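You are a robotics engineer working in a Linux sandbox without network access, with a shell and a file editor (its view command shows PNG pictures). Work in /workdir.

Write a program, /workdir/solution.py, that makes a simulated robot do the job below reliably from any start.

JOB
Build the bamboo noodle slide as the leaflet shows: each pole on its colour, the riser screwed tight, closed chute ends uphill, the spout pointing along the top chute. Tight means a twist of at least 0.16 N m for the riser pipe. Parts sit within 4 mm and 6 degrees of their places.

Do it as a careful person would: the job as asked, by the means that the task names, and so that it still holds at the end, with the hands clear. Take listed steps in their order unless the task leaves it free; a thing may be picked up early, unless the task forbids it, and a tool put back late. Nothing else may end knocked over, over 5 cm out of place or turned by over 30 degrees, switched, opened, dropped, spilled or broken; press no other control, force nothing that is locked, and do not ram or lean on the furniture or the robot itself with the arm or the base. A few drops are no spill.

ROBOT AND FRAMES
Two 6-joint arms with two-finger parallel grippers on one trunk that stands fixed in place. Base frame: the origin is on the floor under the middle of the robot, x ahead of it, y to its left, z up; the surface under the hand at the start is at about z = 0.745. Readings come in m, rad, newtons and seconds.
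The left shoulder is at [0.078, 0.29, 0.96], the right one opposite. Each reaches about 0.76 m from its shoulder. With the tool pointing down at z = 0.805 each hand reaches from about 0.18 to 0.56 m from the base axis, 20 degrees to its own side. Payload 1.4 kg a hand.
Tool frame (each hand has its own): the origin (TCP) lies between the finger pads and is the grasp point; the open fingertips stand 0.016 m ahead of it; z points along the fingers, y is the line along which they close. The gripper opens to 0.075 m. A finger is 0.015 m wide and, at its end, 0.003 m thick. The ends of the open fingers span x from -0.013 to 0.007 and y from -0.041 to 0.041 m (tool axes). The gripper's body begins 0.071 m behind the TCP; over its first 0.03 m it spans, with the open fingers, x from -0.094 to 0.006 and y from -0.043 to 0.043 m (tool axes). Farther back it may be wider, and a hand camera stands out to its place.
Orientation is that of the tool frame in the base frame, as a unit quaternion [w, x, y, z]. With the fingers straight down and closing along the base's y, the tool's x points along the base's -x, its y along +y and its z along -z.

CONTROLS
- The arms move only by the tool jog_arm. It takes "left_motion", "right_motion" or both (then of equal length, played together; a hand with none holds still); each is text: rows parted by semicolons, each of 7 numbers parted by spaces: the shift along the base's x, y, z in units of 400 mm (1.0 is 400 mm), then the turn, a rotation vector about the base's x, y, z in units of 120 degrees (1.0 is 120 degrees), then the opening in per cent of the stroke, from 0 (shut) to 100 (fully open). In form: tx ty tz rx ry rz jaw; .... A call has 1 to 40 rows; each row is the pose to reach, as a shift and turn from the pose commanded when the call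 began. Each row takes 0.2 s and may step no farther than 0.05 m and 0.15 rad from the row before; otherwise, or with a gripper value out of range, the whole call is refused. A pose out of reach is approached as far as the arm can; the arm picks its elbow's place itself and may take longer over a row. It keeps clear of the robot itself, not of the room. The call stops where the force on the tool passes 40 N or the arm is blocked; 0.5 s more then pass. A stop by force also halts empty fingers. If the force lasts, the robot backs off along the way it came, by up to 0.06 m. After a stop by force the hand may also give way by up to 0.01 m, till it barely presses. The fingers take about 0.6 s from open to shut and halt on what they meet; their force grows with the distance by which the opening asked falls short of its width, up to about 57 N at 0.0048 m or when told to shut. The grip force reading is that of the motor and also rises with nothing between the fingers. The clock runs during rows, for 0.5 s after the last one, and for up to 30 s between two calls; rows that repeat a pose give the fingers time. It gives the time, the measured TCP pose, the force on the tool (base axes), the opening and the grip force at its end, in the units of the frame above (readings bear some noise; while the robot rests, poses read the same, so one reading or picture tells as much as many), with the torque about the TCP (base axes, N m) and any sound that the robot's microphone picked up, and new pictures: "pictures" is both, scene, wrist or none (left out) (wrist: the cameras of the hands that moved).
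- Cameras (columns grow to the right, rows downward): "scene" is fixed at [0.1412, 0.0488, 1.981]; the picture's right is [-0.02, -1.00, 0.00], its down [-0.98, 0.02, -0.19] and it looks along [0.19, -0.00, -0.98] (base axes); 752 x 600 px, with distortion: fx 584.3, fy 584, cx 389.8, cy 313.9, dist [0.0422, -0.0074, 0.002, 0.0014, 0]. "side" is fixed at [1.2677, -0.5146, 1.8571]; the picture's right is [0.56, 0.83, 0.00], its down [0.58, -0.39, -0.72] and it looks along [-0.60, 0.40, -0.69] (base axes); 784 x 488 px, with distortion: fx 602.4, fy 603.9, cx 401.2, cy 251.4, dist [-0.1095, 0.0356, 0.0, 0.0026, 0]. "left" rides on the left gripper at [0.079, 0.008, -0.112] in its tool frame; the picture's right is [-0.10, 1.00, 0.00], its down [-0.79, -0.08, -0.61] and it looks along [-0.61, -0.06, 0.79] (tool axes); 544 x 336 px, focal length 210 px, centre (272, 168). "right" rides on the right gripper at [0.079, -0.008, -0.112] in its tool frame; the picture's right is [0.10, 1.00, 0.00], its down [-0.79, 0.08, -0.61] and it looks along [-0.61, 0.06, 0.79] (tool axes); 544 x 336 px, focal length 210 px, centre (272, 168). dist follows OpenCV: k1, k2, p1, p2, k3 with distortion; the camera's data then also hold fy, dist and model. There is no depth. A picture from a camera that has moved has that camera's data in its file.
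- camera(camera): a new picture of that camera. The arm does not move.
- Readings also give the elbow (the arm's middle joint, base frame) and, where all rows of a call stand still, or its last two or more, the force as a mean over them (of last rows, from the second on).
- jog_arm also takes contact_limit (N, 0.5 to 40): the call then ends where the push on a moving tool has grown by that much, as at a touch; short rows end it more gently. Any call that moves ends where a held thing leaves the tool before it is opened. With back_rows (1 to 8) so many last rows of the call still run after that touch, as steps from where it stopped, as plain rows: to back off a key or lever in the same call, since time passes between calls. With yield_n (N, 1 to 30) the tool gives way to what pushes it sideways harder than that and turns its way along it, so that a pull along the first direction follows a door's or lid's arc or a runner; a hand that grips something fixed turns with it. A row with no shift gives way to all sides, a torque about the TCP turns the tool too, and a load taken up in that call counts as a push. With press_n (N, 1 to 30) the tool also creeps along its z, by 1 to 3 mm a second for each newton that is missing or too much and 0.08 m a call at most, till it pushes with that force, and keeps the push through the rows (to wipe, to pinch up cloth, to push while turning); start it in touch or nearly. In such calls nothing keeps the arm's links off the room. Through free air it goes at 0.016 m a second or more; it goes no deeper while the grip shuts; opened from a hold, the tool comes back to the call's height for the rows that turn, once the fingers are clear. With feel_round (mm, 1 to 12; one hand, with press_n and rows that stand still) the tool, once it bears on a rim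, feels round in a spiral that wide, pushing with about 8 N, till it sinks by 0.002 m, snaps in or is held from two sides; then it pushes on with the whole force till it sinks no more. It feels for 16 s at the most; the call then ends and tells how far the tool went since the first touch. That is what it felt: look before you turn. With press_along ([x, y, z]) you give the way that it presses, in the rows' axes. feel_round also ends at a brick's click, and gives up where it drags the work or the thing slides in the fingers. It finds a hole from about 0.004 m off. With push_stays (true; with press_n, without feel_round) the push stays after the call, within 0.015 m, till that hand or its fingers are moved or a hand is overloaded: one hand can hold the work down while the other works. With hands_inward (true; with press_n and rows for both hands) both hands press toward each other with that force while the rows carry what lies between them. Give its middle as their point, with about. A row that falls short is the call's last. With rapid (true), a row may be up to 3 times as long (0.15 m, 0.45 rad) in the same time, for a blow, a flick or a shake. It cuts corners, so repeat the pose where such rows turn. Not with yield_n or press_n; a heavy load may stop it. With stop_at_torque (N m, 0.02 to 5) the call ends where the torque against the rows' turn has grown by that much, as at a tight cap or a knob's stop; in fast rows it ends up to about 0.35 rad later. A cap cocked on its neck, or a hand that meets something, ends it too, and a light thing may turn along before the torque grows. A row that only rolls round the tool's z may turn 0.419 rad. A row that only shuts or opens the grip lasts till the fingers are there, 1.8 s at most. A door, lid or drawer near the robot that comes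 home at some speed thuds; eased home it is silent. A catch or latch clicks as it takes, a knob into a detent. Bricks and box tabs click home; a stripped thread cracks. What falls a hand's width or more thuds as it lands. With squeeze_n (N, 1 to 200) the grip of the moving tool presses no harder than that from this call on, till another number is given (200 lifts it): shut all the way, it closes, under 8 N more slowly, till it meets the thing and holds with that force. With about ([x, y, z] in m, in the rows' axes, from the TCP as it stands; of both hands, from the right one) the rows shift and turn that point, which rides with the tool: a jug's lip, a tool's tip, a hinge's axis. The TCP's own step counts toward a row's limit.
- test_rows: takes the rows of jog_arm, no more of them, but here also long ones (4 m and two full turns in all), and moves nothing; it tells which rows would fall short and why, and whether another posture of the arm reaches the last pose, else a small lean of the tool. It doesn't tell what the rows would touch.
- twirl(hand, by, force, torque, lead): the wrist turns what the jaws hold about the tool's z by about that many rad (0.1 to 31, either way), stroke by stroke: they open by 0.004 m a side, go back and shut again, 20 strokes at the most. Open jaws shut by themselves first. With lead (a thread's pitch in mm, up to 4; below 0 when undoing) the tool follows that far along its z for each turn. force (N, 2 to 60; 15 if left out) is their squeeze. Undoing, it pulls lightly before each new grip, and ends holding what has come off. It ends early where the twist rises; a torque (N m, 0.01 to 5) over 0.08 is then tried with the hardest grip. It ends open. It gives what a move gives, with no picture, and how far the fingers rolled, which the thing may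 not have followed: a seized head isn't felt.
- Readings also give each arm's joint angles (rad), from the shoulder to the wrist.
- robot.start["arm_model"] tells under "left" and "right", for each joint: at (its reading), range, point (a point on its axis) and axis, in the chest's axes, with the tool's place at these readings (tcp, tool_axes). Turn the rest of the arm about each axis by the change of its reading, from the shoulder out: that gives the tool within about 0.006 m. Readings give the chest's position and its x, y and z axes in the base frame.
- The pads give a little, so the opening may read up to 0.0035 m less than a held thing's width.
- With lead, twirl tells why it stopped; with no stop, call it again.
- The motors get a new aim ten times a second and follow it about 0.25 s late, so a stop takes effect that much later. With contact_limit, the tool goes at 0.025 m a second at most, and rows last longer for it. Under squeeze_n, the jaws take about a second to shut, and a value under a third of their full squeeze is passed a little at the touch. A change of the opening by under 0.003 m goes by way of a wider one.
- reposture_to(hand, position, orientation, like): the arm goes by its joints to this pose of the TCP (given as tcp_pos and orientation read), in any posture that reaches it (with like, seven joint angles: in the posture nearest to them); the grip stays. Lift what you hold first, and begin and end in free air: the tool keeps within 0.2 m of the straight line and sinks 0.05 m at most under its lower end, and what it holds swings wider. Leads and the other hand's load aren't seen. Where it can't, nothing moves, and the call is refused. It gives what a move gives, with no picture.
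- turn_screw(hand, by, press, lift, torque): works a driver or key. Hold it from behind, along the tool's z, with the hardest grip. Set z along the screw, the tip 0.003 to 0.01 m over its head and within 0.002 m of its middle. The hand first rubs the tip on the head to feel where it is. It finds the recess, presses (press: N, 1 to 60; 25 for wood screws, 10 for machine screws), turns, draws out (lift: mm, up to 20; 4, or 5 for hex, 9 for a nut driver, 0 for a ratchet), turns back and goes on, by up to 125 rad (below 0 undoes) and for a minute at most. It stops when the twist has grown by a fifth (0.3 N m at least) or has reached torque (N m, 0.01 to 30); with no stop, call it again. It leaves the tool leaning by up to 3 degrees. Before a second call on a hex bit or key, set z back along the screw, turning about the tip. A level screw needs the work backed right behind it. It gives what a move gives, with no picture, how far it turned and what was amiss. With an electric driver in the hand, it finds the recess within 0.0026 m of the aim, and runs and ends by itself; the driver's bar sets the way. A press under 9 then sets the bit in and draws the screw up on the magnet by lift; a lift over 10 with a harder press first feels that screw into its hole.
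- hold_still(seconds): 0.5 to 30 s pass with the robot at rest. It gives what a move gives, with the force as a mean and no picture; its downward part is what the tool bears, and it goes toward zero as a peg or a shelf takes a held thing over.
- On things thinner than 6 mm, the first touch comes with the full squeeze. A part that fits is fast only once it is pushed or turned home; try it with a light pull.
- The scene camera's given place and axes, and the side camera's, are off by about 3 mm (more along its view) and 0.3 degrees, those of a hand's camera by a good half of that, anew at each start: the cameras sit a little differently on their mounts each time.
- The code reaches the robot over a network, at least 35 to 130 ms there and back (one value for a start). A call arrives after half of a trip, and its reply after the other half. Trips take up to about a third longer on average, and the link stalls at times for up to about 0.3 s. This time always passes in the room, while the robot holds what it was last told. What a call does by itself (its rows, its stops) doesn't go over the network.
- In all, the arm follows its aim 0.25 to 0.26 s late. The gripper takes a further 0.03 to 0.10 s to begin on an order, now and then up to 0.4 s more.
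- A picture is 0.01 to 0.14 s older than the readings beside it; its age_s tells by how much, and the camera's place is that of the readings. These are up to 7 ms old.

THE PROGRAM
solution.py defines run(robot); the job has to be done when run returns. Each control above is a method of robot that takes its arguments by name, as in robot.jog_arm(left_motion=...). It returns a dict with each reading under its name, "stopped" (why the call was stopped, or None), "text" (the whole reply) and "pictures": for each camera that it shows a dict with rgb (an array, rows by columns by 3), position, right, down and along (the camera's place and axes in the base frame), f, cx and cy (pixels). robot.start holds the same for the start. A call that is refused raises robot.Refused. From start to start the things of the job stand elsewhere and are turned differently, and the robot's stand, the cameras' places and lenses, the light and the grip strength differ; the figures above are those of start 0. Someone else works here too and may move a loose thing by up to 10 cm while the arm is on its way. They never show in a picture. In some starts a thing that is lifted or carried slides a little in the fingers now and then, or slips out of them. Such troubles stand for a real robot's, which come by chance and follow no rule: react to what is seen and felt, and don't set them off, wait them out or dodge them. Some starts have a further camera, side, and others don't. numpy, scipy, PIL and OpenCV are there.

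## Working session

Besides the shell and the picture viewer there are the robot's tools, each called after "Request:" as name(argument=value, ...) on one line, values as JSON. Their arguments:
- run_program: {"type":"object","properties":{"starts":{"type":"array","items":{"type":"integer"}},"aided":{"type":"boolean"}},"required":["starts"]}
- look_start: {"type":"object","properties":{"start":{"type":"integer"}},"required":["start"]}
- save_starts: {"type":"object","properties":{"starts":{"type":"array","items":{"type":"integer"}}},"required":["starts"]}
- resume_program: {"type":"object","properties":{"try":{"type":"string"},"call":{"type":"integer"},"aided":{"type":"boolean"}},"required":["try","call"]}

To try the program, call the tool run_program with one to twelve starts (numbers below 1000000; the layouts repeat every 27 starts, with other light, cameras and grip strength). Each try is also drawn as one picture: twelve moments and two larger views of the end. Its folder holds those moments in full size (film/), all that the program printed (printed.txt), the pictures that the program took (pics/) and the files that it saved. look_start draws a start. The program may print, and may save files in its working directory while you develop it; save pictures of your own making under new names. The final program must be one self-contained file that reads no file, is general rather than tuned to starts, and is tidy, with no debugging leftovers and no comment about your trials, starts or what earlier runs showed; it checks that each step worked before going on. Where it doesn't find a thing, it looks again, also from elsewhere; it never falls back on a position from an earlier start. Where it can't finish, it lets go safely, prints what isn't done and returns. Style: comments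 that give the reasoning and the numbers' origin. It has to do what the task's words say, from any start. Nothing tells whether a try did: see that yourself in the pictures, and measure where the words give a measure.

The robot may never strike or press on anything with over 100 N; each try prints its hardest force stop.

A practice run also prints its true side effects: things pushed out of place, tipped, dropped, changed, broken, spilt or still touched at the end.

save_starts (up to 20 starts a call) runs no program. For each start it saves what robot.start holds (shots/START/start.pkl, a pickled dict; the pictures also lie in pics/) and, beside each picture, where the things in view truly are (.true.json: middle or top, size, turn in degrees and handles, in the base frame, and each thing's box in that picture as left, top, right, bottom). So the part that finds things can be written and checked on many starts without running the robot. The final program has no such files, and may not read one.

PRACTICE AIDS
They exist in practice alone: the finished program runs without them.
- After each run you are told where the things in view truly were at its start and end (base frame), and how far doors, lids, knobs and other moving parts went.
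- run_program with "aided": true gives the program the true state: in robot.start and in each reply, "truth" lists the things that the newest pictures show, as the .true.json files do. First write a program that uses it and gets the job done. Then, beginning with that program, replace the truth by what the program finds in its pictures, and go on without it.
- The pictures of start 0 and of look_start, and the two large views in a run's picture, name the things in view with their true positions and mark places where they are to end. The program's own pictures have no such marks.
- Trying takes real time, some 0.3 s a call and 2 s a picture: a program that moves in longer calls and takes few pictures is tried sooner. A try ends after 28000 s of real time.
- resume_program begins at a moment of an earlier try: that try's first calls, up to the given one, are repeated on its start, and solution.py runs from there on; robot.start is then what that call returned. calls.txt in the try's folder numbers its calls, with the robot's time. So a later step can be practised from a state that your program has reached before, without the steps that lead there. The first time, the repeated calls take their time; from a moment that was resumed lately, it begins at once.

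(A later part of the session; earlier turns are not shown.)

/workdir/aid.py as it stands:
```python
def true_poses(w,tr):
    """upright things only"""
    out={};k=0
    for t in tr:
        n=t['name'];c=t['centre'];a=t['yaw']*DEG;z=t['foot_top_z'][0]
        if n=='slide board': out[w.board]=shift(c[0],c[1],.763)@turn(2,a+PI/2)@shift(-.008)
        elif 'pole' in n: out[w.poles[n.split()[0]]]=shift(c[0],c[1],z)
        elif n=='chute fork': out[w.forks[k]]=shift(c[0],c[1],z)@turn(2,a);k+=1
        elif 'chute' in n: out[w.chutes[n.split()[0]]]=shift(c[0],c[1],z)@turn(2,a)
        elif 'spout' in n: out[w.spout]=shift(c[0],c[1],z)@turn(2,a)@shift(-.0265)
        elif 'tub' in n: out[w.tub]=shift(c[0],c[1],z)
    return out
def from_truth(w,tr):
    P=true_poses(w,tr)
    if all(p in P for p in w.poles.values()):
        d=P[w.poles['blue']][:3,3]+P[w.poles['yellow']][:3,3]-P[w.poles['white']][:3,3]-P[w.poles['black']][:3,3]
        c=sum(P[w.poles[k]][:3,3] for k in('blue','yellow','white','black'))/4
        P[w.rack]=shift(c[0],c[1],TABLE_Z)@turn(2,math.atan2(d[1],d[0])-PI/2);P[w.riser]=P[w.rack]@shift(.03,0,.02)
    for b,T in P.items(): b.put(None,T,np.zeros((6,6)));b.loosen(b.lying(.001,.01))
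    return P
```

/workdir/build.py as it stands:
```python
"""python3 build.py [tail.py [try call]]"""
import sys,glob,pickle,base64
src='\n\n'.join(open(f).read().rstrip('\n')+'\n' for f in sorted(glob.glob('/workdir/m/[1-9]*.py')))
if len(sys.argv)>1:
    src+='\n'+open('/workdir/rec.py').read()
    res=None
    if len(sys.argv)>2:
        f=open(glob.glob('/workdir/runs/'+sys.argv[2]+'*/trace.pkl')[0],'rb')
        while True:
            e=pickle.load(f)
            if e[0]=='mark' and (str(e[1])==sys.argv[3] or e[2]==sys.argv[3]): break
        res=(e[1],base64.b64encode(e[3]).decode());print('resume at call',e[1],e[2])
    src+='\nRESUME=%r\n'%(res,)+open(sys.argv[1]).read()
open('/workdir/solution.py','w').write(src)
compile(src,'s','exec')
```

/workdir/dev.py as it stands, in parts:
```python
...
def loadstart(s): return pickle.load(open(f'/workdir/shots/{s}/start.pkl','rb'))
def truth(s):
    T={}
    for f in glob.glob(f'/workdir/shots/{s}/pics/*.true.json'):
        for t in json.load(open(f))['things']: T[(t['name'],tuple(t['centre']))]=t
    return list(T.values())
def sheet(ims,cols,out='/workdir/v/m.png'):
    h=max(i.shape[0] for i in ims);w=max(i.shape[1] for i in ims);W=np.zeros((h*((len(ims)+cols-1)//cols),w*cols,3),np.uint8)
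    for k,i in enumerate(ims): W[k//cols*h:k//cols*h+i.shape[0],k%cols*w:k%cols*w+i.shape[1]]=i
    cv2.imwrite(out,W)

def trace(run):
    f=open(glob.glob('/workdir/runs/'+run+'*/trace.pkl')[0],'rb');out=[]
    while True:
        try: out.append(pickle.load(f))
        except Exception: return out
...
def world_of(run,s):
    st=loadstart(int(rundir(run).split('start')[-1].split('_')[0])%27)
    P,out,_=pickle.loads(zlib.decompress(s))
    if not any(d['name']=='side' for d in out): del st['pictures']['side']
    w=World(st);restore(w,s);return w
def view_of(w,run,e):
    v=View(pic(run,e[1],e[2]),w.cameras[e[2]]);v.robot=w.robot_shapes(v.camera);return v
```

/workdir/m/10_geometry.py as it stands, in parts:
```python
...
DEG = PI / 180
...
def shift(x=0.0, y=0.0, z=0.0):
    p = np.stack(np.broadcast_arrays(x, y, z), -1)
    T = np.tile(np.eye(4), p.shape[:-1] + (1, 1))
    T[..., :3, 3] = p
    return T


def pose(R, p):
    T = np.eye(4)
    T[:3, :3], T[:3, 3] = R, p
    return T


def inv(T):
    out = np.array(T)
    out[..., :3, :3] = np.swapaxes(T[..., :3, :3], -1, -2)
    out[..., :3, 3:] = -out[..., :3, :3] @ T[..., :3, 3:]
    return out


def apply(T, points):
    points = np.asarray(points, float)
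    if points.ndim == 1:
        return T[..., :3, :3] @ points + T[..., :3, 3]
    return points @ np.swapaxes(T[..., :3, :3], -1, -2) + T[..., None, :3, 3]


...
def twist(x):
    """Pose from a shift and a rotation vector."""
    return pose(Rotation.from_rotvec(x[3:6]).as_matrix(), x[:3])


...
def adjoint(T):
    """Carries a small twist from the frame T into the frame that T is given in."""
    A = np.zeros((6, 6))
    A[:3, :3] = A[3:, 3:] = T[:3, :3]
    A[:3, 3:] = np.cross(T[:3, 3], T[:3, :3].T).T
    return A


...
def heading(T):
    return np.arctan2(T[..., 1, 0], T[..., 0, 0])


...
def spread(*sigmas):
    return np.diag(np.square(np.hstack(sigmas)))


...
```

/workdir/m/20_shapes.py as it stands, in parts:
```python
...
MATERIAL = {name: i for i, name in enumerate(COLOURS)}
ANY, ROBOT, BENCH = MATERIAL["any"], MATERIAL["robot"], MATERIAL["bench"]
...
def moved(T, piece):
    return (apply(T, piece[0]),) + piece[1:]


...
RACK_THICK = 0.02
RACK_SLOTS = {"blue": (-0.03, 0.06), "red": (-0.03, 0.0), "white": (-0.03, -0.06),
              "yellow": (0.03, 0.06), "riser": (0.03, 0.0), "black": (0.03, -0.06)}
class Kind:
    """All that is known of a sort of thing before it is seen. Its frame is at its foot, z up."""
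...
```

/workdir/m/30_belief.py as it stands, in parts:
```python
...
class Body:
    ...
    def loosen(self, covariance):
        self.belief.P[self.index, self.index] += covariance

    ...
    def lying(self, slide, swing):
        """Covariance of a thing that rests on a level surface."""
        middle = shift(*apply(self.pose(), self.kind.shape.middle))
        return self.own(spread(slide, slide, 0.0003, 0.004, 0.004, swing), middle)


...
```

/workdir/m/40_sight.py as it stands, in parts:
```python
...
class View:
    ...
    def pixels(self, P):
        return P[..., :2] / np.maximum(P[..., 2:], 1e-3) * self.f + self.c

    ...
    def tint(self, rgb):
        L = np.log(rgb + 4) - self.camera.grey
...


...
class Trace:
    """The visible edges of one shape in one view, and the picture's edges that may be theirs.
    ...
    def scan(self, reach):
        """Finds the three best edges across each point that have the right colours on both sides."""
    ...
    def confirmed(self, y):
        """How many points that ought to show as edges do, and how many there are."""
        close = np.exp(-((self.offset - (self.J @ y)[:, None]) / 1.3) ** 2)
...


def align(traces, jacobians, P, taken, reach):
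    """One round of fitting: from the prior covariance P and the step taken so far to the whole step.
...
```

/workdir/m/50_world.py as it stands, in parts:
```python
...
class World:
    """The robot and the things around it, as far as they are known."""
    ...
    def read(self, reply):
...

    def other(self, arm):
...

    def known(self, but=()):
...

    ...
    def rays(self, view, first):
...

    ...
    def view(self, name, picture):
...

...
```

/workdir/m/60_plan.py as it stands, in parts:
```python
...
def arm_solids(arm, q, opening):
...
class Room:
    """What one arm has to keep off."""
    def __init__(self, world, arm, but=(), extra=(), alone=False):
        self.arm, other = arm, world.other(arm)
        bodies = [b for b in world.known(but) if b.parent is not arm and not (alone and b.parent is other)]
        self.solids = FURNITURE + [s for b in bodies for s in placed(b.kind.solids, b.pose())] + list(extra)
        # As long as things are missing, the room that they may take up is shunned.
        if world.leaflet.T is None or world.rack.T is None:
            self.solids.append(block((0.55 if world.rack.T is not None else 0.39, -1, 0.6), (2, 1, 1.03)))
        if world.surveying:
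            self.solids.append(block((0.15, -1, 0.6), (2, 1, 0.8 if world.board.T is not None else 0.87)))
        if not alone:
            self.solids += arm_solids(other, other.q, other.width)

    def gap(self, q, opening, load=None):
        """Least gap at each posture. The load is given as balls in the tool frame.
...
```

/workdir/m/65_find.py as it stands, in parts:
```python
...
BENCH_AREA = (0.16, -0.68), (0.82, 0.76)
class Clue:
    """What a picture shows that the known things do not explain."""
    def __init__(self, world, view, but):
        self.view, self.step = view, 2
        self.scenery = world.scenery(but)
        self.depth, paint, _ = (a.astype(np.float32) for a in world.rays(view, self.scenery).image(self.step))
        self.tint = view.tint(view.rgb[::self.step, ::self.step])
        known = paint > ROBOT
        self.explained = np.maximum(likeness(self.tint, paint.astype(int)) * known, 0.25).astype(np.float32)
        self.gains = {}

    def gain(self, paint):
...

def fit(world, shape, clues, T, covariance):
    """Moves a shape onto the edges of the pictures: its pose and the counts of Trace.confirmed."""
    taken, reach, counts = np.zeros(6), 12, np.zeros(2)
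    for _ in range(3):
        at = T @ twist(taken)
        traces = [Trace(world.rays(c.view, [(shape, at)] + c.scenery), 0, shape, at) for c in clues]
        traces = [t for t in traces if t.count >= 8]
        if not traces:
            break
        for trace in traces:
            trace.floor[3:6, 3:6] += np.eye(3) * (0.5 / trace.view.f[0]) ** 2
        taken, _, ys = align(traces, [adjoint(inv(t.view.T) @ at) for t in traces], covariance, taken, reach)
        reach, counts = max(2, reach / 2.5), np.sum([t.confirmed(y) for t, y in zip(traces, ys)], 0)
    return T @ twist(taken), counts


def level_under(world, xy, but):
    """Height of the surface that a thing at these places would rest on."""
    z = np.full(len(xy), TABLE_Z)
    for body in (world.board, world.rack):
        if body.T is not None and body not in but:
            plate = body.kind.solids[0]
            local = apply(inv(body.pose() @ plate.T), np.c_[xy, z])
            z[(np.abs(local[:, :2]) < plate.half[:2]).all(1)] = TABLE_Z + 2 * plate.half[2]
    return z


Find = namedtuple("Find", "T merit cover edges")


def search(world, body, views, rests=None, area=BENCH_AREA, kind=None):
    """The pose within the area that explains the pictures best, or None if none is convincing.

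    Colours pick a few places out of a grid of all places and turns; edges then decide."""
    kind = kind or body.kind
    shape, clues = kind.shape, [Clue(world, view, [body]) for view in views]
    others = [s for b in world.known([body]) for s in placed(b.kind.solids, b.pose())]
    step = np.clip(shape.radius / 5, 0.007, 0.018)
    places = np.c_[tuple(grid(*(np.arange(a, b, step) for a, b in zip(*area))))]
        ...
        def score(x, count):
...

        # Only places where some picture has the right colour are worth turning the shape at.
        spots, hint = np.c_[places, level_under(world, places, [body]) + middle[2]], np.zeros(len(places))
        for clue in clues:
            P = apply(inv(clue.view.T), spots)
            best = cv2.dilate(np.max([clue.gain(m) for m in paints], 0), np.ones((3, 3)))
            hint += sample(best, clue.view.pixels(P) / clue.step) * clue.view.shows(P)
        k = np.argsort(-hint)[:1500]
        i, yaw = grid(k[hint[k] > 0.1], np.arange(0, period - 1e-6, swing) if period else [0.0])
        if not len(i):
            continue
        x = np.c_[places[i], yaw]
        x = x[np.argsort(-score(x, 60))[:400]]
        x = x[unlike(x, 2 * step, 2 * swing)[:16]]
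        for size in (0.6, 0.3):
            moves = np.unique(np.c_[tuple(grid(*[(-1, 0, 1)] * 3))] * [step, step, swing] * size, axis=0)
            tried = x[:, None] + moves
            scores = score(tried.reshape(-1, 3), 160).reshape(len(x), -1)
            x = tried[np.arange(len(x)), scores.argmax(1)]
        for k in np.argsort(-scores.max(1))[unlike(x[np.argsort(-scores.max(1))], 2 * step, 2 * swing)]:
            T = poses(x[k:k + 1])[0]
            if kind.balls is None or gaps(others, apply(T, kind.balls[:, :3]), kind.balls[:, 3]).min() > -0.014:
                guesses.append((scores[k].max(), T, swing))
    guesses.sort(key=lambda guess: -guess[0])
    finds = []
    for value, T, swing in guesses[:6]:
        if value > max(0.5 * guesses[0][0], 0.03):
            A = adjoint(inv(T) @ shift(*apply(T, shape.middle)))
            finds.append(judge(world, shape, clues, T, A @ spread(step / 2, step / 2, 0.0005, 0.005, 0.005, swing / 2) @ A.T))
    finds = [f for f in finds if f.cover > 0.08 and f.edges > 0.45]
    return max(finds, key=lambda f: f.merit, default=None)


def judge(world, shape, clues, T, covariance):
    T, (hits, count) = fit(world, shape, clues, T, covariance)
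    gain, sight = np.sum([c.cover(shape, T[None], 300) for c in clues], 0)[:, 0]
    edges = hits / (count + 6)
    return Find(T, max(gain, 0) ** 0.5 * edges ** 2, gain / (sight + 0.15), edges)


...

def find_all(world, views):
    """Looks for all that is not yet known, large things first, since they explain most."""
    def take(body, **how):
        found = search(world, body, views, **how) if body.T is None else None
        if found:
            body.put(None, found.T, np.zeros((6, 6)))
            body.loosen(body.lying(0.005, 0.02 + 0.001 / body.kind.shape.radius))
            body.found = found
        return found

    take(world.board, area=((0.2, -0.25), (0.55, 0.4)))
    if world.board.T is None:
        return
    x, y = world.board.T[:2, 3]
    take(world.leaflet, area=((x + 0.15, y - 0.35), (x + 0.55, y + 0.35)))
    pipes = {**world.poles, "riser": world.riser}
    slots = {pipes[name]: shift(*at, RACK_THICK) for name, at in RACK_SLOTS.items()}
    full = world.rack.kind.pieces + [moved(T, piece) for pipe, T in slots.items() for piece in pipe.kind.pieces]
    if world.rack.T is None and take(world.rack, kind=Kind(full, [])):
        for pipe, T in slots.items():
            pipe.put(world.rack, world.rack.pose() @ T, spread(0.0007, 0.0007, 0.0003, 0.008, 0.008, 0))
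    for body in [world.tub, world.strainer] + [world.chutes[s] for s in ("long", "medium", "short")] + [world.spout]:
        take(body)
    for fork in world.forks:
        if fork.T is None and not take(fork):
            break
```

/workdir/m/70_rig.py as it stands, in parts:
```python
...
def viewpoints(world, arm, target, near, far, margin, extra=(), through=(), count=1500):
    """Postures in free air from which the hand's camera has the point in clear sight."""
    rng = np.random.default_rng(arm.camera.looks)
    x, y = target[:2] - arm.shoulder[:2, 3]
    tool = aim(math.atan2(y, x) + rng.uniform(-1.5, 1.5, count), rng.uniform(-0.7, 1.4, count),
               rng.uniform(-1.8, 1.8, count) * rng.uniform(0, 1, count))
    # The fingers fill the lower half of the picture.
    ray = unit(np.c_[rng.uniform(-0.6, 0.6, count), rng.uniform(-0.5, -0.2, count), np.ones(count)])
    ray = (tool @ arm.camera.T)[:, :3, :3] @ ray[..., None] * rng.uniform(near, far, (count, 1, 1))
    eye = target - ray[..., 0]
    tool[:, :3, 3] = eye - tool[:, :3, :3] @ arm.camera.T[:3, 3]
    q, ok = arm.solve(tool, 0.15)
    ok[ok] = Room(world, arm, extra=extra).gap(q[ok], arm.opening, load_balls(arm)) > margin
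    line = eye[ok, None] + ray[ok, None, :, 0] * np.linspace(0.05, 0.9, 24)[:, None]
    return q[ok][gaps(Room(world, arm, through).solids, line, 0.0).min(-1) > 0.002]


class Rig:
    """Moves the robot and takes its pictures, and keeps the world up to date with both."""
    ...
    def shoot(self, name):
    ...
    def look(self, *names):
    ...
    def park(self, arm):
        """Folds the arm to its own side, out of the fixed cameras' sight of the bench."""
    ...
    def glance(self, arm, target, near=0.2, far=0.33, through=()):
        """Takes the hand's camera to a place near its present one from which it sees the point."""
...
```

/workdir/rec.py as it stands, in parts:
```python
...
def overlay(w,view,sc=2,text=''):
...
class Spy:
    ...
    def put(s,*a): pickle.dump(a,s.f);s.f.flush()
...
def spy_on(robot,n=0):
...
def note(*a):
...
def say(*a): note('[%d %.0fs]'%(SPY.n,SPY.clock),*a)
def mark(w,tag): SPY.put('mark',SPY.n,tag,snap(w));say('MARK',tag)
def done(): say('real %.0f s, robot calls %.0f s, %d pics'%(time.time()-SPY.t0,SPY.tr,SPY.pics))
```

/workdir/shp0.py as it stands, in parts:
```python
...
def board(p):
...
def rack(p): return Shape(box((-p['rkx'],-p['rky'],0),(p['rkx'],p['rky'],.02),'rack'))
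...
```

View /workdir/v/m.png

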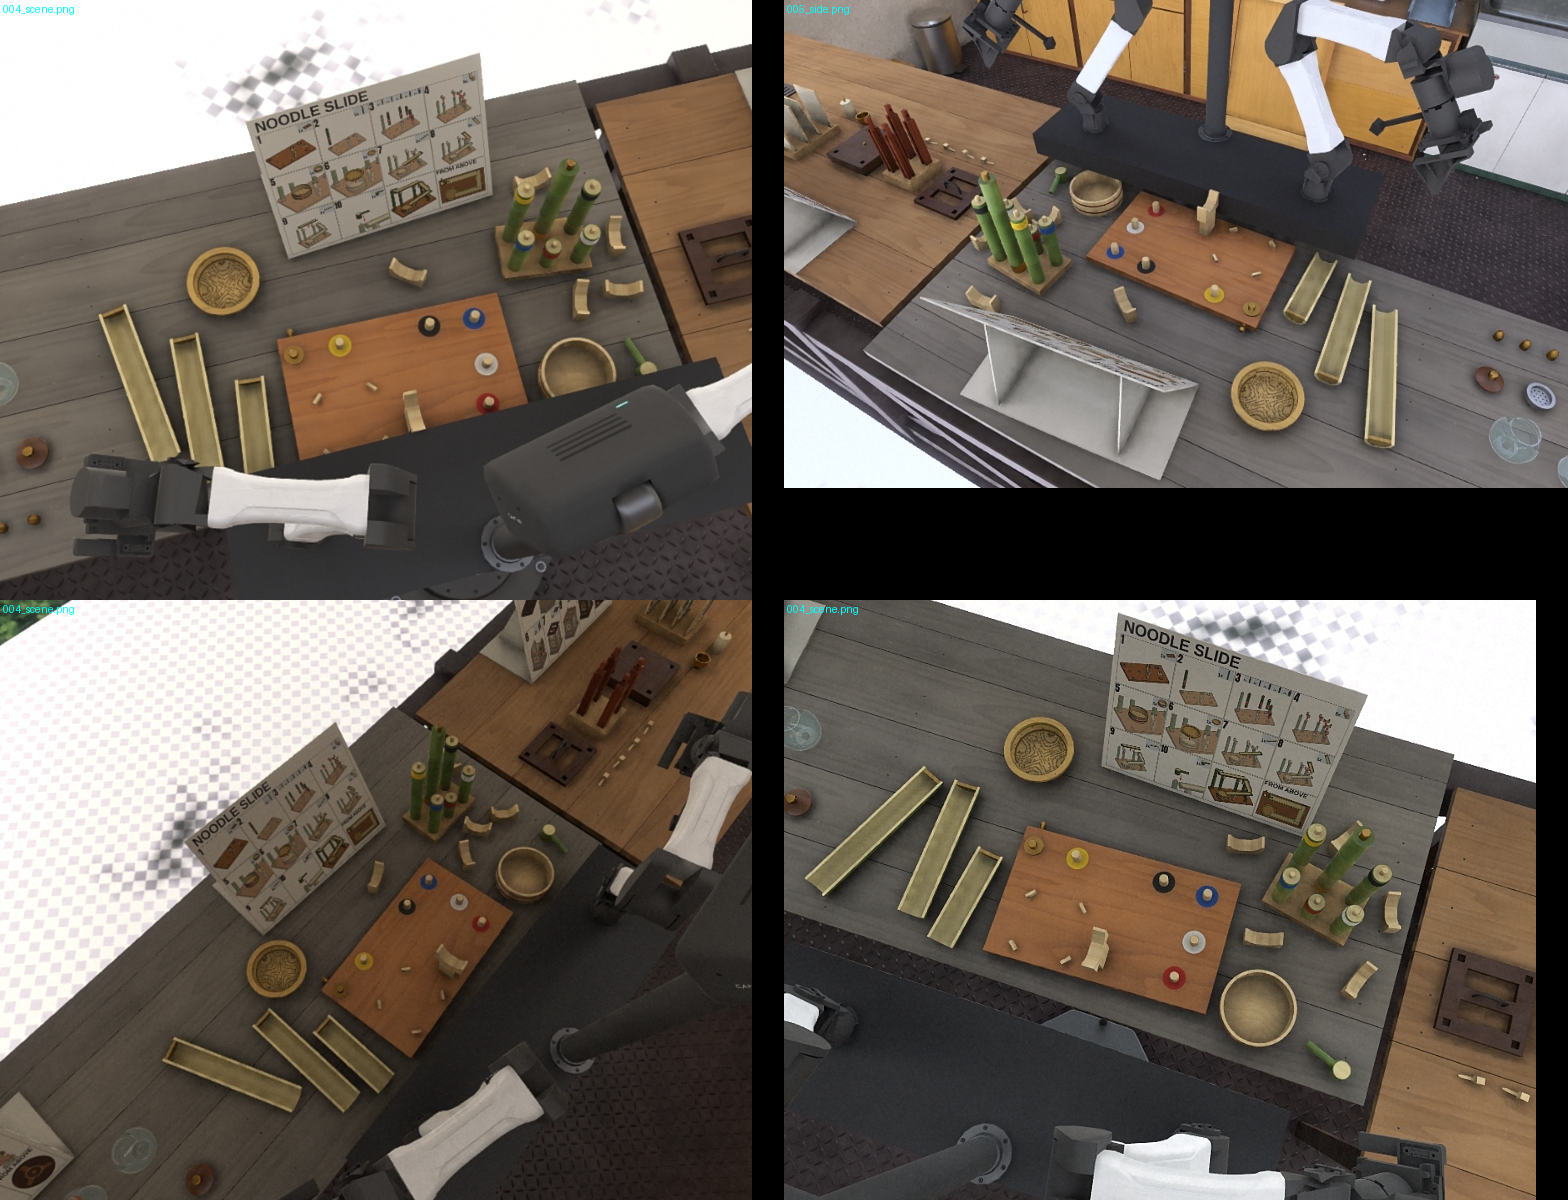

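```bash
cd /workdir && cat > t.py <<'E'
exec(open('dev.py').read())
run=sys.argv[1]
tr=trace(run);m=[e for e in tr if e[0]=='mark'][0]
w=world_of(run,m[3])
V=[view_of(w,run,('',m[1]-1+k,c)) for k,c in enumerate(('scene','side'))]
print([np.exp(v.camera.grey) for v in V])
oj=judge
def judge(world,shape,clues,T,cov):
    f=oj(world,shape,clues,T,cov);print(T[:3,3],round(heading(T)/DEG),'->',f.T[:3,3],round(heading(f.T)/DEG,1),np.round(f[1:],2));return f
search(w,w.board,V,area=((0.2, -0.25), (0.55, 0.4)))
P=from_truth(w,truth(int(run.split('start')[1])))
search(w,w.leaflet,V,area=((.45,-.3),(.9,.5)))
w.board.T=None
ims=[]
for v in V:
    c=Clue(w,v,[])
    for m in('board','paper'): ims.append(cv2.cvtColor((c.gain(MATERIAL[m])*127+127).astype(np.uint8),cv2.COLOR_GRAY2BGR))
sheet(ims,4)
E
python3 t.py 007_start1
```

```text
[array([112.5147, 103.8097,  93.4127], dtype=float32), array([116.8218, 112.4968, 111.6321], dtype=float32)]
[0.2594 0.0722 0.763 ] 6 -> [0.2764 0.093  0.7633] -1.3 [0.16 0.49 0.4 ]
[0.2972 0.0974 0.763 ] -179 -> [0.2763 0.0937 0.7631] 178.6 [0.03 0.42 0.19]
[0.2252 0.0542 0.763 ] 21 -> [0.2293 0.0613 0.763 ] 18.2 [0.01 0.45 0.1 ]
[0.272  0.0092 0.763 ] -5 -> [0.2739 0.0072 0.7631] -1.4 [0.02 0.23 0.19]
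[0.2468 0.1118 0.763 ] -15 -> [0.2587 0.0983 0.7628] -9.4 [0.02 0.47 0.13]
[0.2918 0.1172 0.763 ] -159 -> [0.2945 0.1118 0.763 ] -161.5 [0.   0.28 0.04]
[0.8779 0.0497 0.746 ] -180 -> [0.8778 0.0616 0.7463] -174.6 [0.19 0.25 0.53]
[0.8779 0.1723 0.746 ] -178 -> [0.868  0.1785 0.7463] -175.2 [0.1  0.18 0.43]
[ 0.8779 -0.1373  0.746 ] -178 -> [ 0.8746 -0.1318  0.7465] -177.1 [0.02 0.12 0.21]
```

View /workdir/v/m.png

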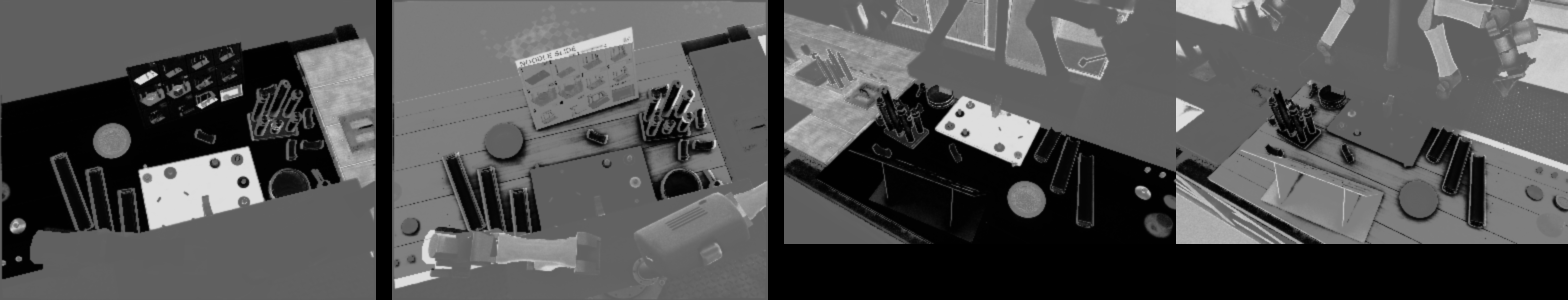

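```bash
cd /workdir && python3 - <<'E'
s=open('m/65_find.py').read()
s=s.replace('''        self.gains = {}
''','''        # Paper is nearly as grey as the bench; its print tells it apart.
        light = self.tint[..., 2]
        busy = cv2.blur(np.minimum(np.abs(light - cv2.blur(light, (3, 3))) / 0.06, 1), (7, 7))
        self.gains = {MATERIAL["paper"]: (busy - 0.3) * (cv2.blur(light, (5, 5)) < 0.75)}
''')
s=s.replace('''def search(world, body, views, rests=None, area=BENCH_AREA, kind=None):''','''def search(world, body, views, rests=None, area=BENCH_AREA, kind=None, yaws=None):''')
s=s.replace('''np.arange(0, period - 1e-6, swing) if period else [0.0])''','''np.arange(*yaws or (0, period - 1e-6), swing) if period else [0.0])''')
open('m/65_find.py','w').write(s)
E
cat > t.py <<'E'
exec(open('dev.py').read())
ims=[]
for s in range(27):
    st=loadstart(s);w=World(st);V=[w.view('scene',st['pictures']['scene'])]
    from_truth(w,truth(s));x,y=w.board.T[:2,3];t=time.time()
    for b in w.things:
        if b is not w.board: b.T=None
    f=search(w,w.leaflet,V,area=((x + 0.2, y - 0.35), (x + 0.55, y + 0.35)),yaws=(-.35,.35))
    print(s,None if f is None else (f.T[:2,3].round(3),(f.T[:2,3]-[x,y]).round(2),round(heading(f.T)/DEG),np.round(f[1:],2)),round(time.time()-t,1))
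    if f: w.leaflet.put(None,f.T,np.zeros((6,6)))
    ims.append(overlay(w,V[0],.6,str(s)))
sheet(ims[:12],4)
E
python3 t.py
```

```text
0 (array([0.64 , 0.084]), array([ 0.31, -0.07]), -3, array([0.22, 0.27, 0.63])) 0.2
1 (array([0.581, 0.041]), array([ 0.31, -0.05]), 5, array([0.43, 0.31, 0.87])) 0.2
2 (array([0.574, 0.028]), array([ 0.28, -0.02]), -6, array([0.4 , 0.33, 0.81])) 0.2
3 None 0.2
4 (array([ 0.616, -0.017]), array([ 0.29, -0.02]), 2, array([0.17, 0.34, 0.52])) 0.2
5 (array([0.577, 0.014]), array([ 0.3 , -0.03]), 1, array([0.2 , 0.35, 0.57])) 0.2
6 (array([ 0.55 , -0.022]), array([ 0.25, -0.03]), 2, array([0.43, 0.37, 0.81])) 0.2
7 (array([0.625, 0.005]), array([0.29, 0.01]), -7, array([0.19, 0.39, 0.53])) 0.2
8 None 0.2
9 (array([0.529, 0.054]), array([ 0.25, -0.03]), 1, array([0.18, 0.35, 0.53])) 0.2
10 (array([0.6  , 0.124]), array([ 0.32, -0.02]), -5, array([0.45, 0.31, 0.91])) 0.2
11 (array([0.625, 0.061]), array([ 0.29, -0.04]), 2, array([0.48, 0.32, 0.89])) 0.2
12 (array([0.628, 0.104]), array([0.3 , 0.01]), 3, array([0.36, 0.35, 0.75])) 0.2
13 (array([0.586, 0.196]), array([0.3 , 0.09]), 2, array([0.51, 0.36, 0.89])) 0.2
14 None 0.2
15 (array([ 0.645, -0.135]), array([ 0.26, -0.09]), -5, array([0.27, 0.36, 0.65])) 0.2
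16 None 0.2
17 (array([ 0.629, -0.053]), array([ 0.3, -0.1]), 5, array([0.54, 0.33, 0.93])) 0.2
18 (array([0.587, 0.125]), array([0.29, 0.03]), -3, array([0.46, 0.3 , 0.89])) 0.2
19 (array([0.633, 0.014]), array([ 0.3 , -0.04]), -3, array([0.21, 0.26, 0.63])) 0.2
20 (array([0.624, 0.006]), array([ 0.28, -0.14]), 2, array([0.17, 0.24, 0.58])) 0.2
21 (array([ 0.671, -0.121]), array([ 0.28, -0.08]), 1, array([0.57, 0.35, 0.95])) 0.2
22 None 0.2
23 (array([0.661, 0.096]), array([ 0.33, -0.06]), 5, array([0.17, 0.33, 0.52])) 0.2
24 (array([ 0.525, -0.026]), array([ 0.24, -0.07]), 0, array([0.26, 0.25, 0.7 ])) 0.2
25 (array([0.653, 0.117]), array([0.23, 0.  ]), 1, array([0.2 , 0.32, 0.57])) 0.2
26 (array([0.648, 0.037]), array([ 0.3 , -0.02]), -3, array([0.52, 0.35, 0.91])) 0.2
```

```bash
cd /workdir && cat > t.py <<'E'
exec(open('dev.py').read())
ims=[]
oj=judge
def judge(world,shape,clues,T,cov):
    f=oj(world,shape,clues,T,cov);F.append(f);return f
for s in (3,8,14,16,22,4):
    st=loadstart(s);w=World(st);V=[w.view('scene',st['pictures']['scene'])];F=[]
    from_truth(w,truth(s));x,y=w.board.T[:2,3];t=time.time()
    for b in w.things:
        if b is not w.board: b.T=None
    search(w,w.leaflet,V,area=((x + 0.2, y - 0.35), (x + 0.55, y + 0.35)),yaws=(-.35,.35))
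    f=max(F,key=lambda f:f.merit)
    print(s,len(F),(f.T[:2,3].round(3),(f.T[:2,3]-[x,y]).round(2),round(heading(f.T)/DEG),np.round(f[1:],2)),round(time.time()-t,1))
    if f: w.leaflet.put(None,f.T,np.zeros((6,6)))
    im=overlay(w,V[0],1.5,str(s));c=(V[0].pixels(apply(inv(V[0].T)@f.T,(0.07,0,.13)))*1.5).astype(int).clip(240)
    ims.append(im[c[1]-200:c[1]+200,c[0]-240:c[0]+240])
sheet(ims[:12],3)
E
python3 t.py
```

```text
3 6 (array([0.63 , 0.134]), array([0.29, 0.02]), -2, array([0.09, 0.33, 0.37])) 0.2
8 6 (array([0.605, 0.014]), array([0.27, 0.03]), -9, array([0.09, 0.34, 0.38])) 0.2
14 6 (array([0.486, 0.316]), array([0.18, 0.16]), 2, array([0.05, 0.26, 0.31])) 0.2
16 6 (array([ 0.497, -0.305]), array([ 0.19, -0.29]), 11, array([0.02, 0.13, 0.21])) 0.2
22 6 (array([ 0.684, -0.133]), array([ 0.3 , -0.14]), 3, array([0.08, 0.31, 0.37])) 0.2
4 6 (array([ 0.616, -0.017]), array([ 0.29, -0.02]), 2, array([0.17, 0.34, 0.52])) 0.2
```

View /workdir/v/m.png

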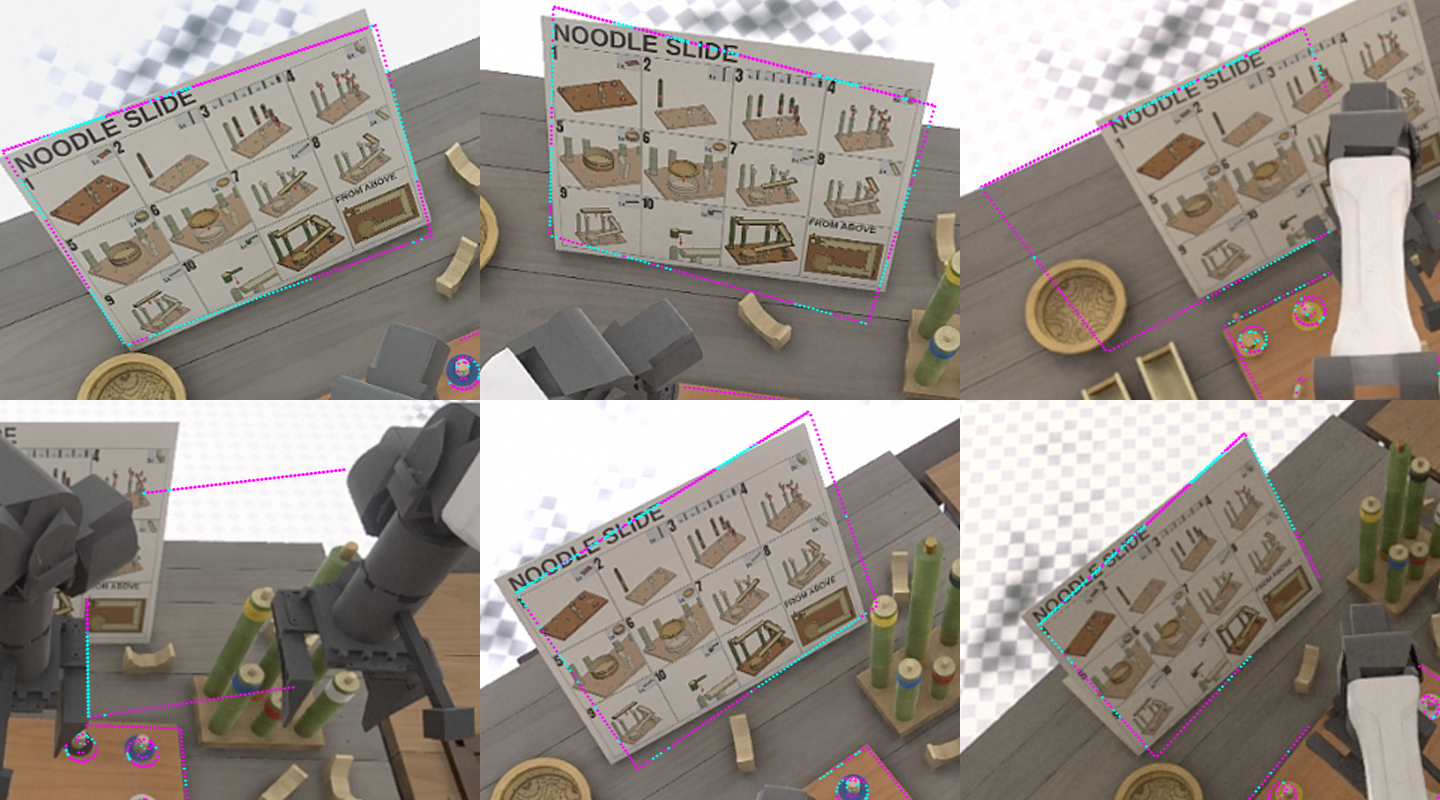

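```bash
cd /workdir && python3 - <<'E'
s=open('m/65_find.py').read()
a=s.index('def fit(');b=s.index('def level_under')
s=s[:a]+'''def fit(world, shape, clues, T, covariance):
    """Moves a shape onto the edges of the pictures: its pose and the counts of Trace.confirmed."""
    taken, counts = np.zeros(6), np.zeros(2)
    for reach in (None, 5, 2.5):
        at = T @ twist(taken)
        traces = [Trace(world.rays(c.view, [(shape, at)] + c.scenery), 0, shape, at) for c in clues]
        traces = [t for t in traces if t.count >= 8]
        if not traces:
            break
        jacobians = [adjoint(inv(t.view.T) @ at) for t in traces]
        if reach is None:
            # Many poses are tried at first, so that a nearer but wrong edge does not catch the fit.
            steps = np.random.default_rng(0).multivariate_normal(taken, covariance, 1000, method="eigh")
            votes = np.zeros(len(steps))
            for trace, J in zip(traces, jacobians):
                moves = (steps @ (trace.J[:, :6] @ J).T).astype(np.float32)
                trace.scan(np.clip(2.5 * moves.std() + 1, 2, 25))
                k = slice(None, None, trace.count // 120 + 1)
                miss = (trace.offset[k] - moves[:, k, None]) / (1 + trace.reach / 12)
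                votes += (trace.score[k] / (1 + miss ** 2)).max(-1).mean(-1) * trace.count ** 0.5
            taken = steps[votes.argmax()]
            continue
        for trace in traces:
            trace.floor[3:6, 3:6] += np.eye(3) * (0.5 / trace.view.f[0]) ** 2
        taken, _, ys = align(traces, jacobians, covariance, taken, reach)
        counts = np.sum([t.confirmed(y) for t, y in zip(traces, ys)], 0)
    return T @ twist(taken), counts


'''+s[b:]
s=s.replace("A @ spread(step / 2, step / 2, 0.0005, 0.005, 0.005, swing / 2) @ A.T))","A @ spread(step * 0.7, step * 0.7, 0.0003, 0.003, 0.003, swing * 0.7) @ A.T))")
open('m/65_find.py','w').write(s)
E
cat > t.py <<'E'
exec(open('dev.py').read())
ims=[]
for s in range(27):
    st=loadstart(s);w=World(st);V=[w.view('scene',st['pictures']['scene'])]
    from_truth(w,truth(s));x,y=w.board.T[:2,3];t=time.time()
    for b in w.things:
        if b is not w.board: b.T=None
    f=search(w,w.leaflet,V,area=((x + 0.2, y - 0.35), (x + 0.55, y + 0.35)),yaws=(-.35,.35))
    print(s,None if f is None else (f.T[:2,3].round(3).tolist(),round(heading(f.T)/DEG),np.round(f[2:],2).tolist()),end='; ')
print(time.time()-t)
E
python3 t.py
```

```text
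0 ([0.642, 0.098], -3, [0.29, 0.65]); 1 ([0.592, 0.035], 5, [0.29, 0.89]); 2 ([0.575, 0.028], -6, [0.33, 0.81]); 3 ([0.64, 0.125], 1, [0.31, 0.91]); 4 ([0.619, -0.01], 0, [0.35, 0.66]); 5 ([0.587, 0.019], -3, [0.36, 0.9]); 6 ([0.555, -0.037], 2, [0.38, 0.84]); 7 ([0.636, -0.012], -2, [0.36, 0.87]); 8 ([0.622, -0.092], 0, [0.25, 0.56]); 9 ([0.556, 0.052], -2, [0.35, 0.58]); 10 ([0.599, 0.132], -5, [0.3, 0.93]); 11 ([0.625, 0.062], 2, [0.32, 0.88]); 12 ([0.629, 0.093], 3, [0.36, 0.86]); 13 ([0.589, 0.195], 2, [0.35, 0.85]); 14 None; 15 ([0.671, -0.132], -3, [0.33, 0.92]); 16 None; 17 ([0.63, -0.053], 5, [0.33, 0.92]); 18 ([0.589, 0.133], -3, [0.3, 0.92]); 19 ([0.637, 0.094], -2, [0.32, 0.69]); 20 ([0.617, 0.087], 2, [0.3, 0.93]); 21 ([0.671, -0.121], 1, [0.35, 0.96]); 22 ([0.687, -0.116], 5, [0.3, 0.46]); 23 ([0.655, 0.119], 6, [0.34, 0.65]); 24 ([0.524, -0.008], 0, [0.26, 0.72]); 25 ([0.658, 0.127], -3, [0.34, 0.71]); 26 ([0.643, 0.043], -3, [0.36, 0.9]); 0.22738885879516602
```

```bash
cd /workdir && cat > t.py <<'E'
exec(open('dev.py').read())
ims=[]
for s in (8,9,22,4,0,23):
    st=loadstart(s);w=World(st);V=[w.view('scene',st['pictures']['scene'])];F=[]
    from_truth(w,truth(s));x,y=w.board.T[:2,3];t=time.time()
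    for b in w.things:
        if b is not w.board: b.T=None
    f=search(w,w.leaflet,V,area=((x + 0.2, y - 0.35), (x + 0.55, y + 0.35)),yaws=(-.35,.35))
    if f: w.leaflet.put(None,f.T,np.zeros((6,6)))
    im=overlay(w,V[0],1.5,str(s));c=(V[0].pixels(apply(inv(V[0].T)@f.T,(0.07,0,.13)))*1.5).astype(int).clip(240)
    ims.append(im[c[1]-200:c[1]+200,c[0]-240:c[0]+240])
sheet(ims[:12],3)
E
python3 t.py
```

```text
(no output)
```

View /workdir/v/m.png

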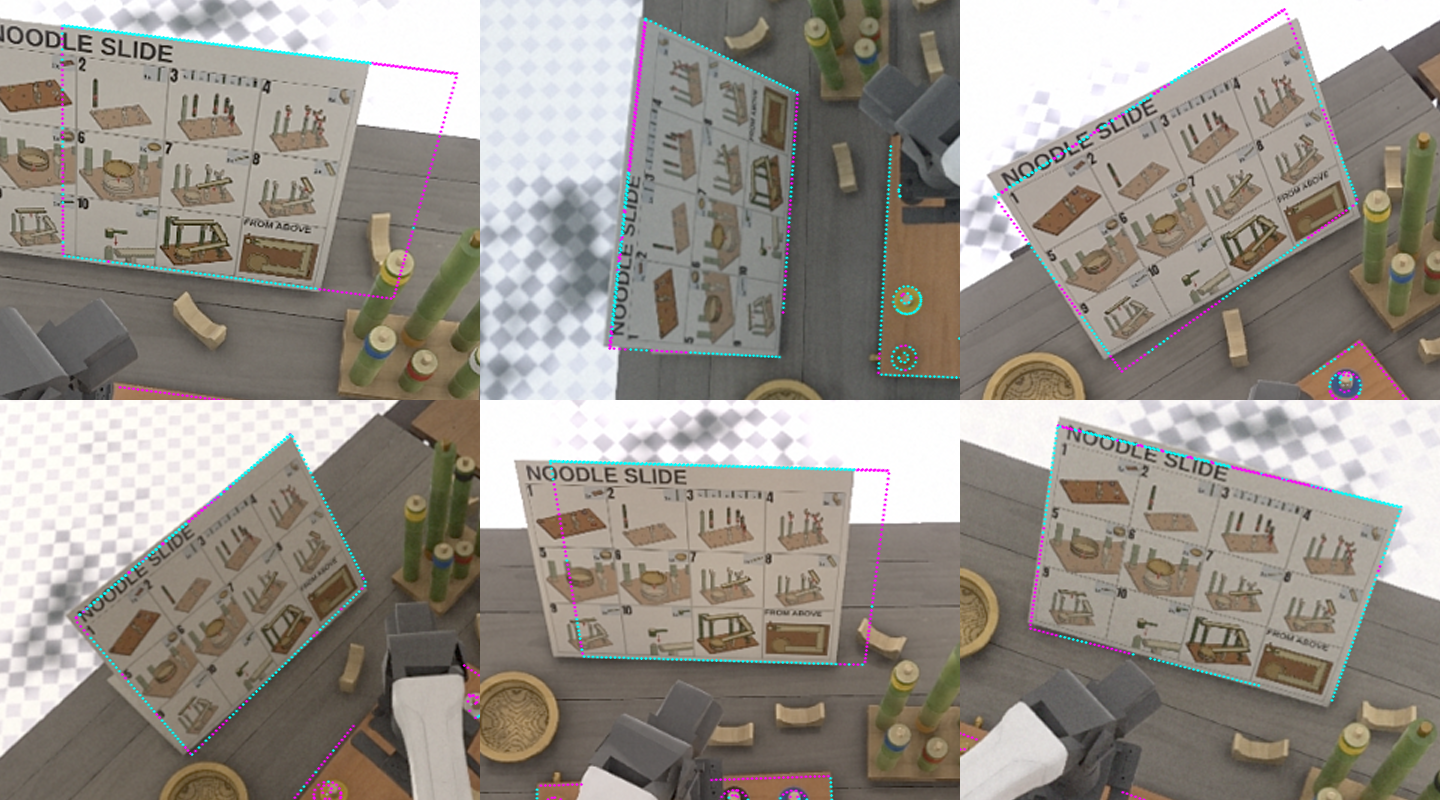

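```bash
cd /workdir && python3 - <<'E'
s=open('m/65_find.py').read()
s=s.replace('''        self.gains = {MATERIAL["paper"]: (busy - 0.3) * (cv2.blur(light, (5, 5)) < 0.75)}
''','''        other = cv2.dilate(((paint > BENCH) | (light > 0.9)).astype(np.uint8), np.ones((5, 5)))
        self.gains = {MATERIAL["paper"]: np.where(other, np.float32(-0.2), busy - 0.3)}
''')
s=s.replace('''    for reach in (None, 5, 2.5):''','''    for width, reach in ((1, None), (0.4, None), (0, 4), (0, 2.5)):''')
s=s.replace('''multivariate_normal(taken, covariance, 1000, method="eigh")''','''multivariate_normal(0 * taken, width ** 2 * covariance, 800, method="eigh")''')
s=s.replace("taken = steps[votes.argmax()]","T = at @ twist(steps[votes.argmax()])")
open('m/65_find.py','w').write(s)
E
cat > t.py <<'E'
exec(open('dev.py').read())
ims=[]
for s in range(27):
    st=loadstart(s);w=World(st);V=[w.view('scene',st['pictures']['scene'])]
    from_truth(w,truth(s));x,y=w.board.T[:2,3];t=time.time()
    f=search(w,w.leaflet,V,area=((x + 0.2, y - 0.35), (x + 0.55, y + 0.35)),yaws=(-.35,.35))
    print(s,None if f is None else (f.T[:2,3].round(3).tolist(),round(heading(f.T)/DEG),np.round(f[2:],2).tolist()),end='; ')
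print(time.time()-t)
E
python3 t.py
```

```text
0 ([0.642, 0.141], -3, [0.31, 0.92]); 1 ([0.582, 0.041], 5, [0.29, 0.86]); 2 ([0.575, 0.027], -6, [0.31, 0.81]); 3 ([0.64, 0.133], 1, [0.3, 0.93]); 4 ([0.618, 0.001], -3, [0.33, 0.88]); 5 ([0.585, 0.018], -2, [0.34, 0.74]); 6 ([0.552, -0.037], 2, [0.38, 0.87]); 7 ([0.636, -0.013], -2, [0.35, 0.87]); 8 ([0.617, 0.0], 0, [0.31, 0.94]); 9 ([0.557, 0.052], -2, [0.35, 0.54]); 10 ([0.599, 0.132], -5, [0.28, 0.93]); 11 ([0.62, 0.058], 2, [0.32, 0.84]); 12 ([0.629, 0.092], 3, [0.36, 0.86]); 13 ([0.593, 0.197], 2, [0.32, 0.88]); 14 ([0.488, 0.174], 1, [0.29, 0.6]); 15 ([0.672, -0.132], -2, [0.32, 0.91]); 16 ([0.6, 0.008], 2, [0.17, 0.81]); 17 ([0.63, -0.053], 5, [0.32, 0.92]); 18 ([0.588, 0.125], -3, [0.29, 0.9]); 19 ([0.637, 0.096], -3, [0.32, 0.93]); 20 ([0.617, 0.087], 2, [0.29, 0.93]); 21 ([0.671, -0.121], 1, [0.35, 0.96]); 22 ([0.688, -0.138], -2, [0.3, 0.69]); 23 ([0.661, 0.12], 4, [0.32, 0.89]); 24 ([0.575, 0.01], 3, [0.31, 0.57]); 25 ([0.641, 0.135], -4, [0.35, 0.68]); 26 ([0.642, 0.043], -3, [0.34, 0.9]); 0.32001376152038574
```

```bash
cd /workdir && python3 - <<'E'
s=open('m/65_find.py').read()
a=s.index('    guesses.sort(');b=s.index('def judge')
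s=s[:a]+'''    guesses.sort(key=lambda guess: -guess[0])

    def fitted(T, swing):
        A = adjoint(inv(T) @ shift(*apply(T, shape.middle)))
        return judge(world, shape, clues, T, A @ spread([0.7 * step] * 2, 0.0003, 0.003, 0.003, 0.7 * swing) @ A.T), swing

    finds = [fitted(T, swing) for value, T, swing in guesses[:6] if value > max(0.5 * guesses[0][0], 0.03)]
    if not finds:
        return None
    best, swing = max(finds, key=lambda find: find[0].merit)
    for _ in range(2 if best.edges < 0.8 else 0):
        best = max(best, fitted(best.T, swing)[0], key=lambda find: find.merit)
    return best if best.cover > 0.08 and best.edges > 0.45 else None


'''+s[b:]
a=s.index('def find_all')
s=s[:a]+'''def find(world, body, views, **how):
    """Searches for a thing that is not yet known and takes it into the world."""
    found = search(world, body, views, **how) if body.T is None else None
    if found:
        body.put(None, found.T, np.zeros((6, 6)))
        body.loosen(body.lying(0.005, 0.02 + 0.001 / body.kind.shape.radius))
        body.found = found
    return bool(found)


def find_all(world, views):
    """Looks for all that is not yet known, large things first, since they explain most."""
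    pipes = {**world.poles, "riser": world.riser}
    slots = {pipes[name]: shift(*at, RACK_THICK) for name, at in RACK_SLOTS.items()}
    full = world.rack.kind.pieces + [moved(T, piece) for pipe, T in slots.items() for piece in pipe.kind.pieces]
    if find(world, world.rack, views, kind=Kind(full, [])):
        for pipe, T in slots.items():
            pipe.put(world.rack, world.rack.pose() @ T, spread(0.0007, 0.0007, 0.0003, 0.008, 0.008, 0))
    for body in [world.tub, world.strainer] + [world.chutes[s] for s in ("long", "medium", "short")] + [world.spout]:
        find(world, body, views)
    for fork in world.forks:
        if fork.T is None and not find(world, fork, views):
            break
    # The leaflet stands behind the board and faces the robot.
    x, y = world.board.T[:2, 3]
    find(world, world.leaflet, views, area=((x + 0.17, y - 0.35), (x + 0.55, y + 0.35)), yaws=(-0.4, 0.4))
'''
open('m/65_find.py','w').write(s)
s=open('m/60_plan.py').read()
s=s.replace('''        # As long as things are missing''','''        if not alone:
            self.solids += arm_solids(other, other.q, other.width)
        self.opaque = list(self.solids)
        # As long as things are missing''')
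s=s.replace('''0.87)))
        if not alone:
            self.solids += arm_solids(other, other.q, other.width)
''','''0.87)))
''')
open('m/60_plan.py','w').write(s)
s=open('m/70_rig.py').read()
s=s.replace("Room(world, arm, through).solids","Room(world, arm, through).opaque")
open('m/70_rig.py','w').write(s)
E
cat > x/s1.py <<'E'
def run(robot):
    rig=Rig(spy_on(robot));w=rig.world
    try:
        for arm in w.arms: rig.park(arm)
        find(w,w.board,[rig.shoot('scene')],area=((0.2, -0.25), (0.55, 0.4)))
        V=rig.look(*rig.fixed);mark(w,'parked')
        find_all(w,V);say([b.name for b in w.things if b.T is None])
        V=rig.look(*rig.fixed)
        L,R=w.arms
        B=w.board.pose();K=w.rack.pose()
        for arm,ts in((L,[apply(B,(0,0.1,0.02)),apply(B,(0.05,0.4,0.02)),apply(B,(0.22,0.25,0.02)),apply(B,(0.2,0,0.02))]),(R,[apply(B,(0,-0.1,0.02)),apply(K,(-.2,0,.04)),apply(K,(0,-.14,.03)),apply(K,(.11,0,.03)),apply(K,(0.05,.14,.03))])):
            for t in ts:
                v=rig.glance(arm,t,far=.4);V+=v;say(arm.name,len(v),arm.errors[:6].round(3))
            rig.park(arm)
        mark(w,'glanced')
        find_all(w,V);print([b.name for b in w.things if b.T is None]);mark(w,'surveyed')
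        for b in w.known(): note(b.name,b.pose()[:3,3],round(heading(b.pose())/DEG,1),np.round(b.found[1:],2) if hasattr(b,'found') else '')
    finally: done()
E
python3 build.py x/s1.py
```

```text
(no output)
```

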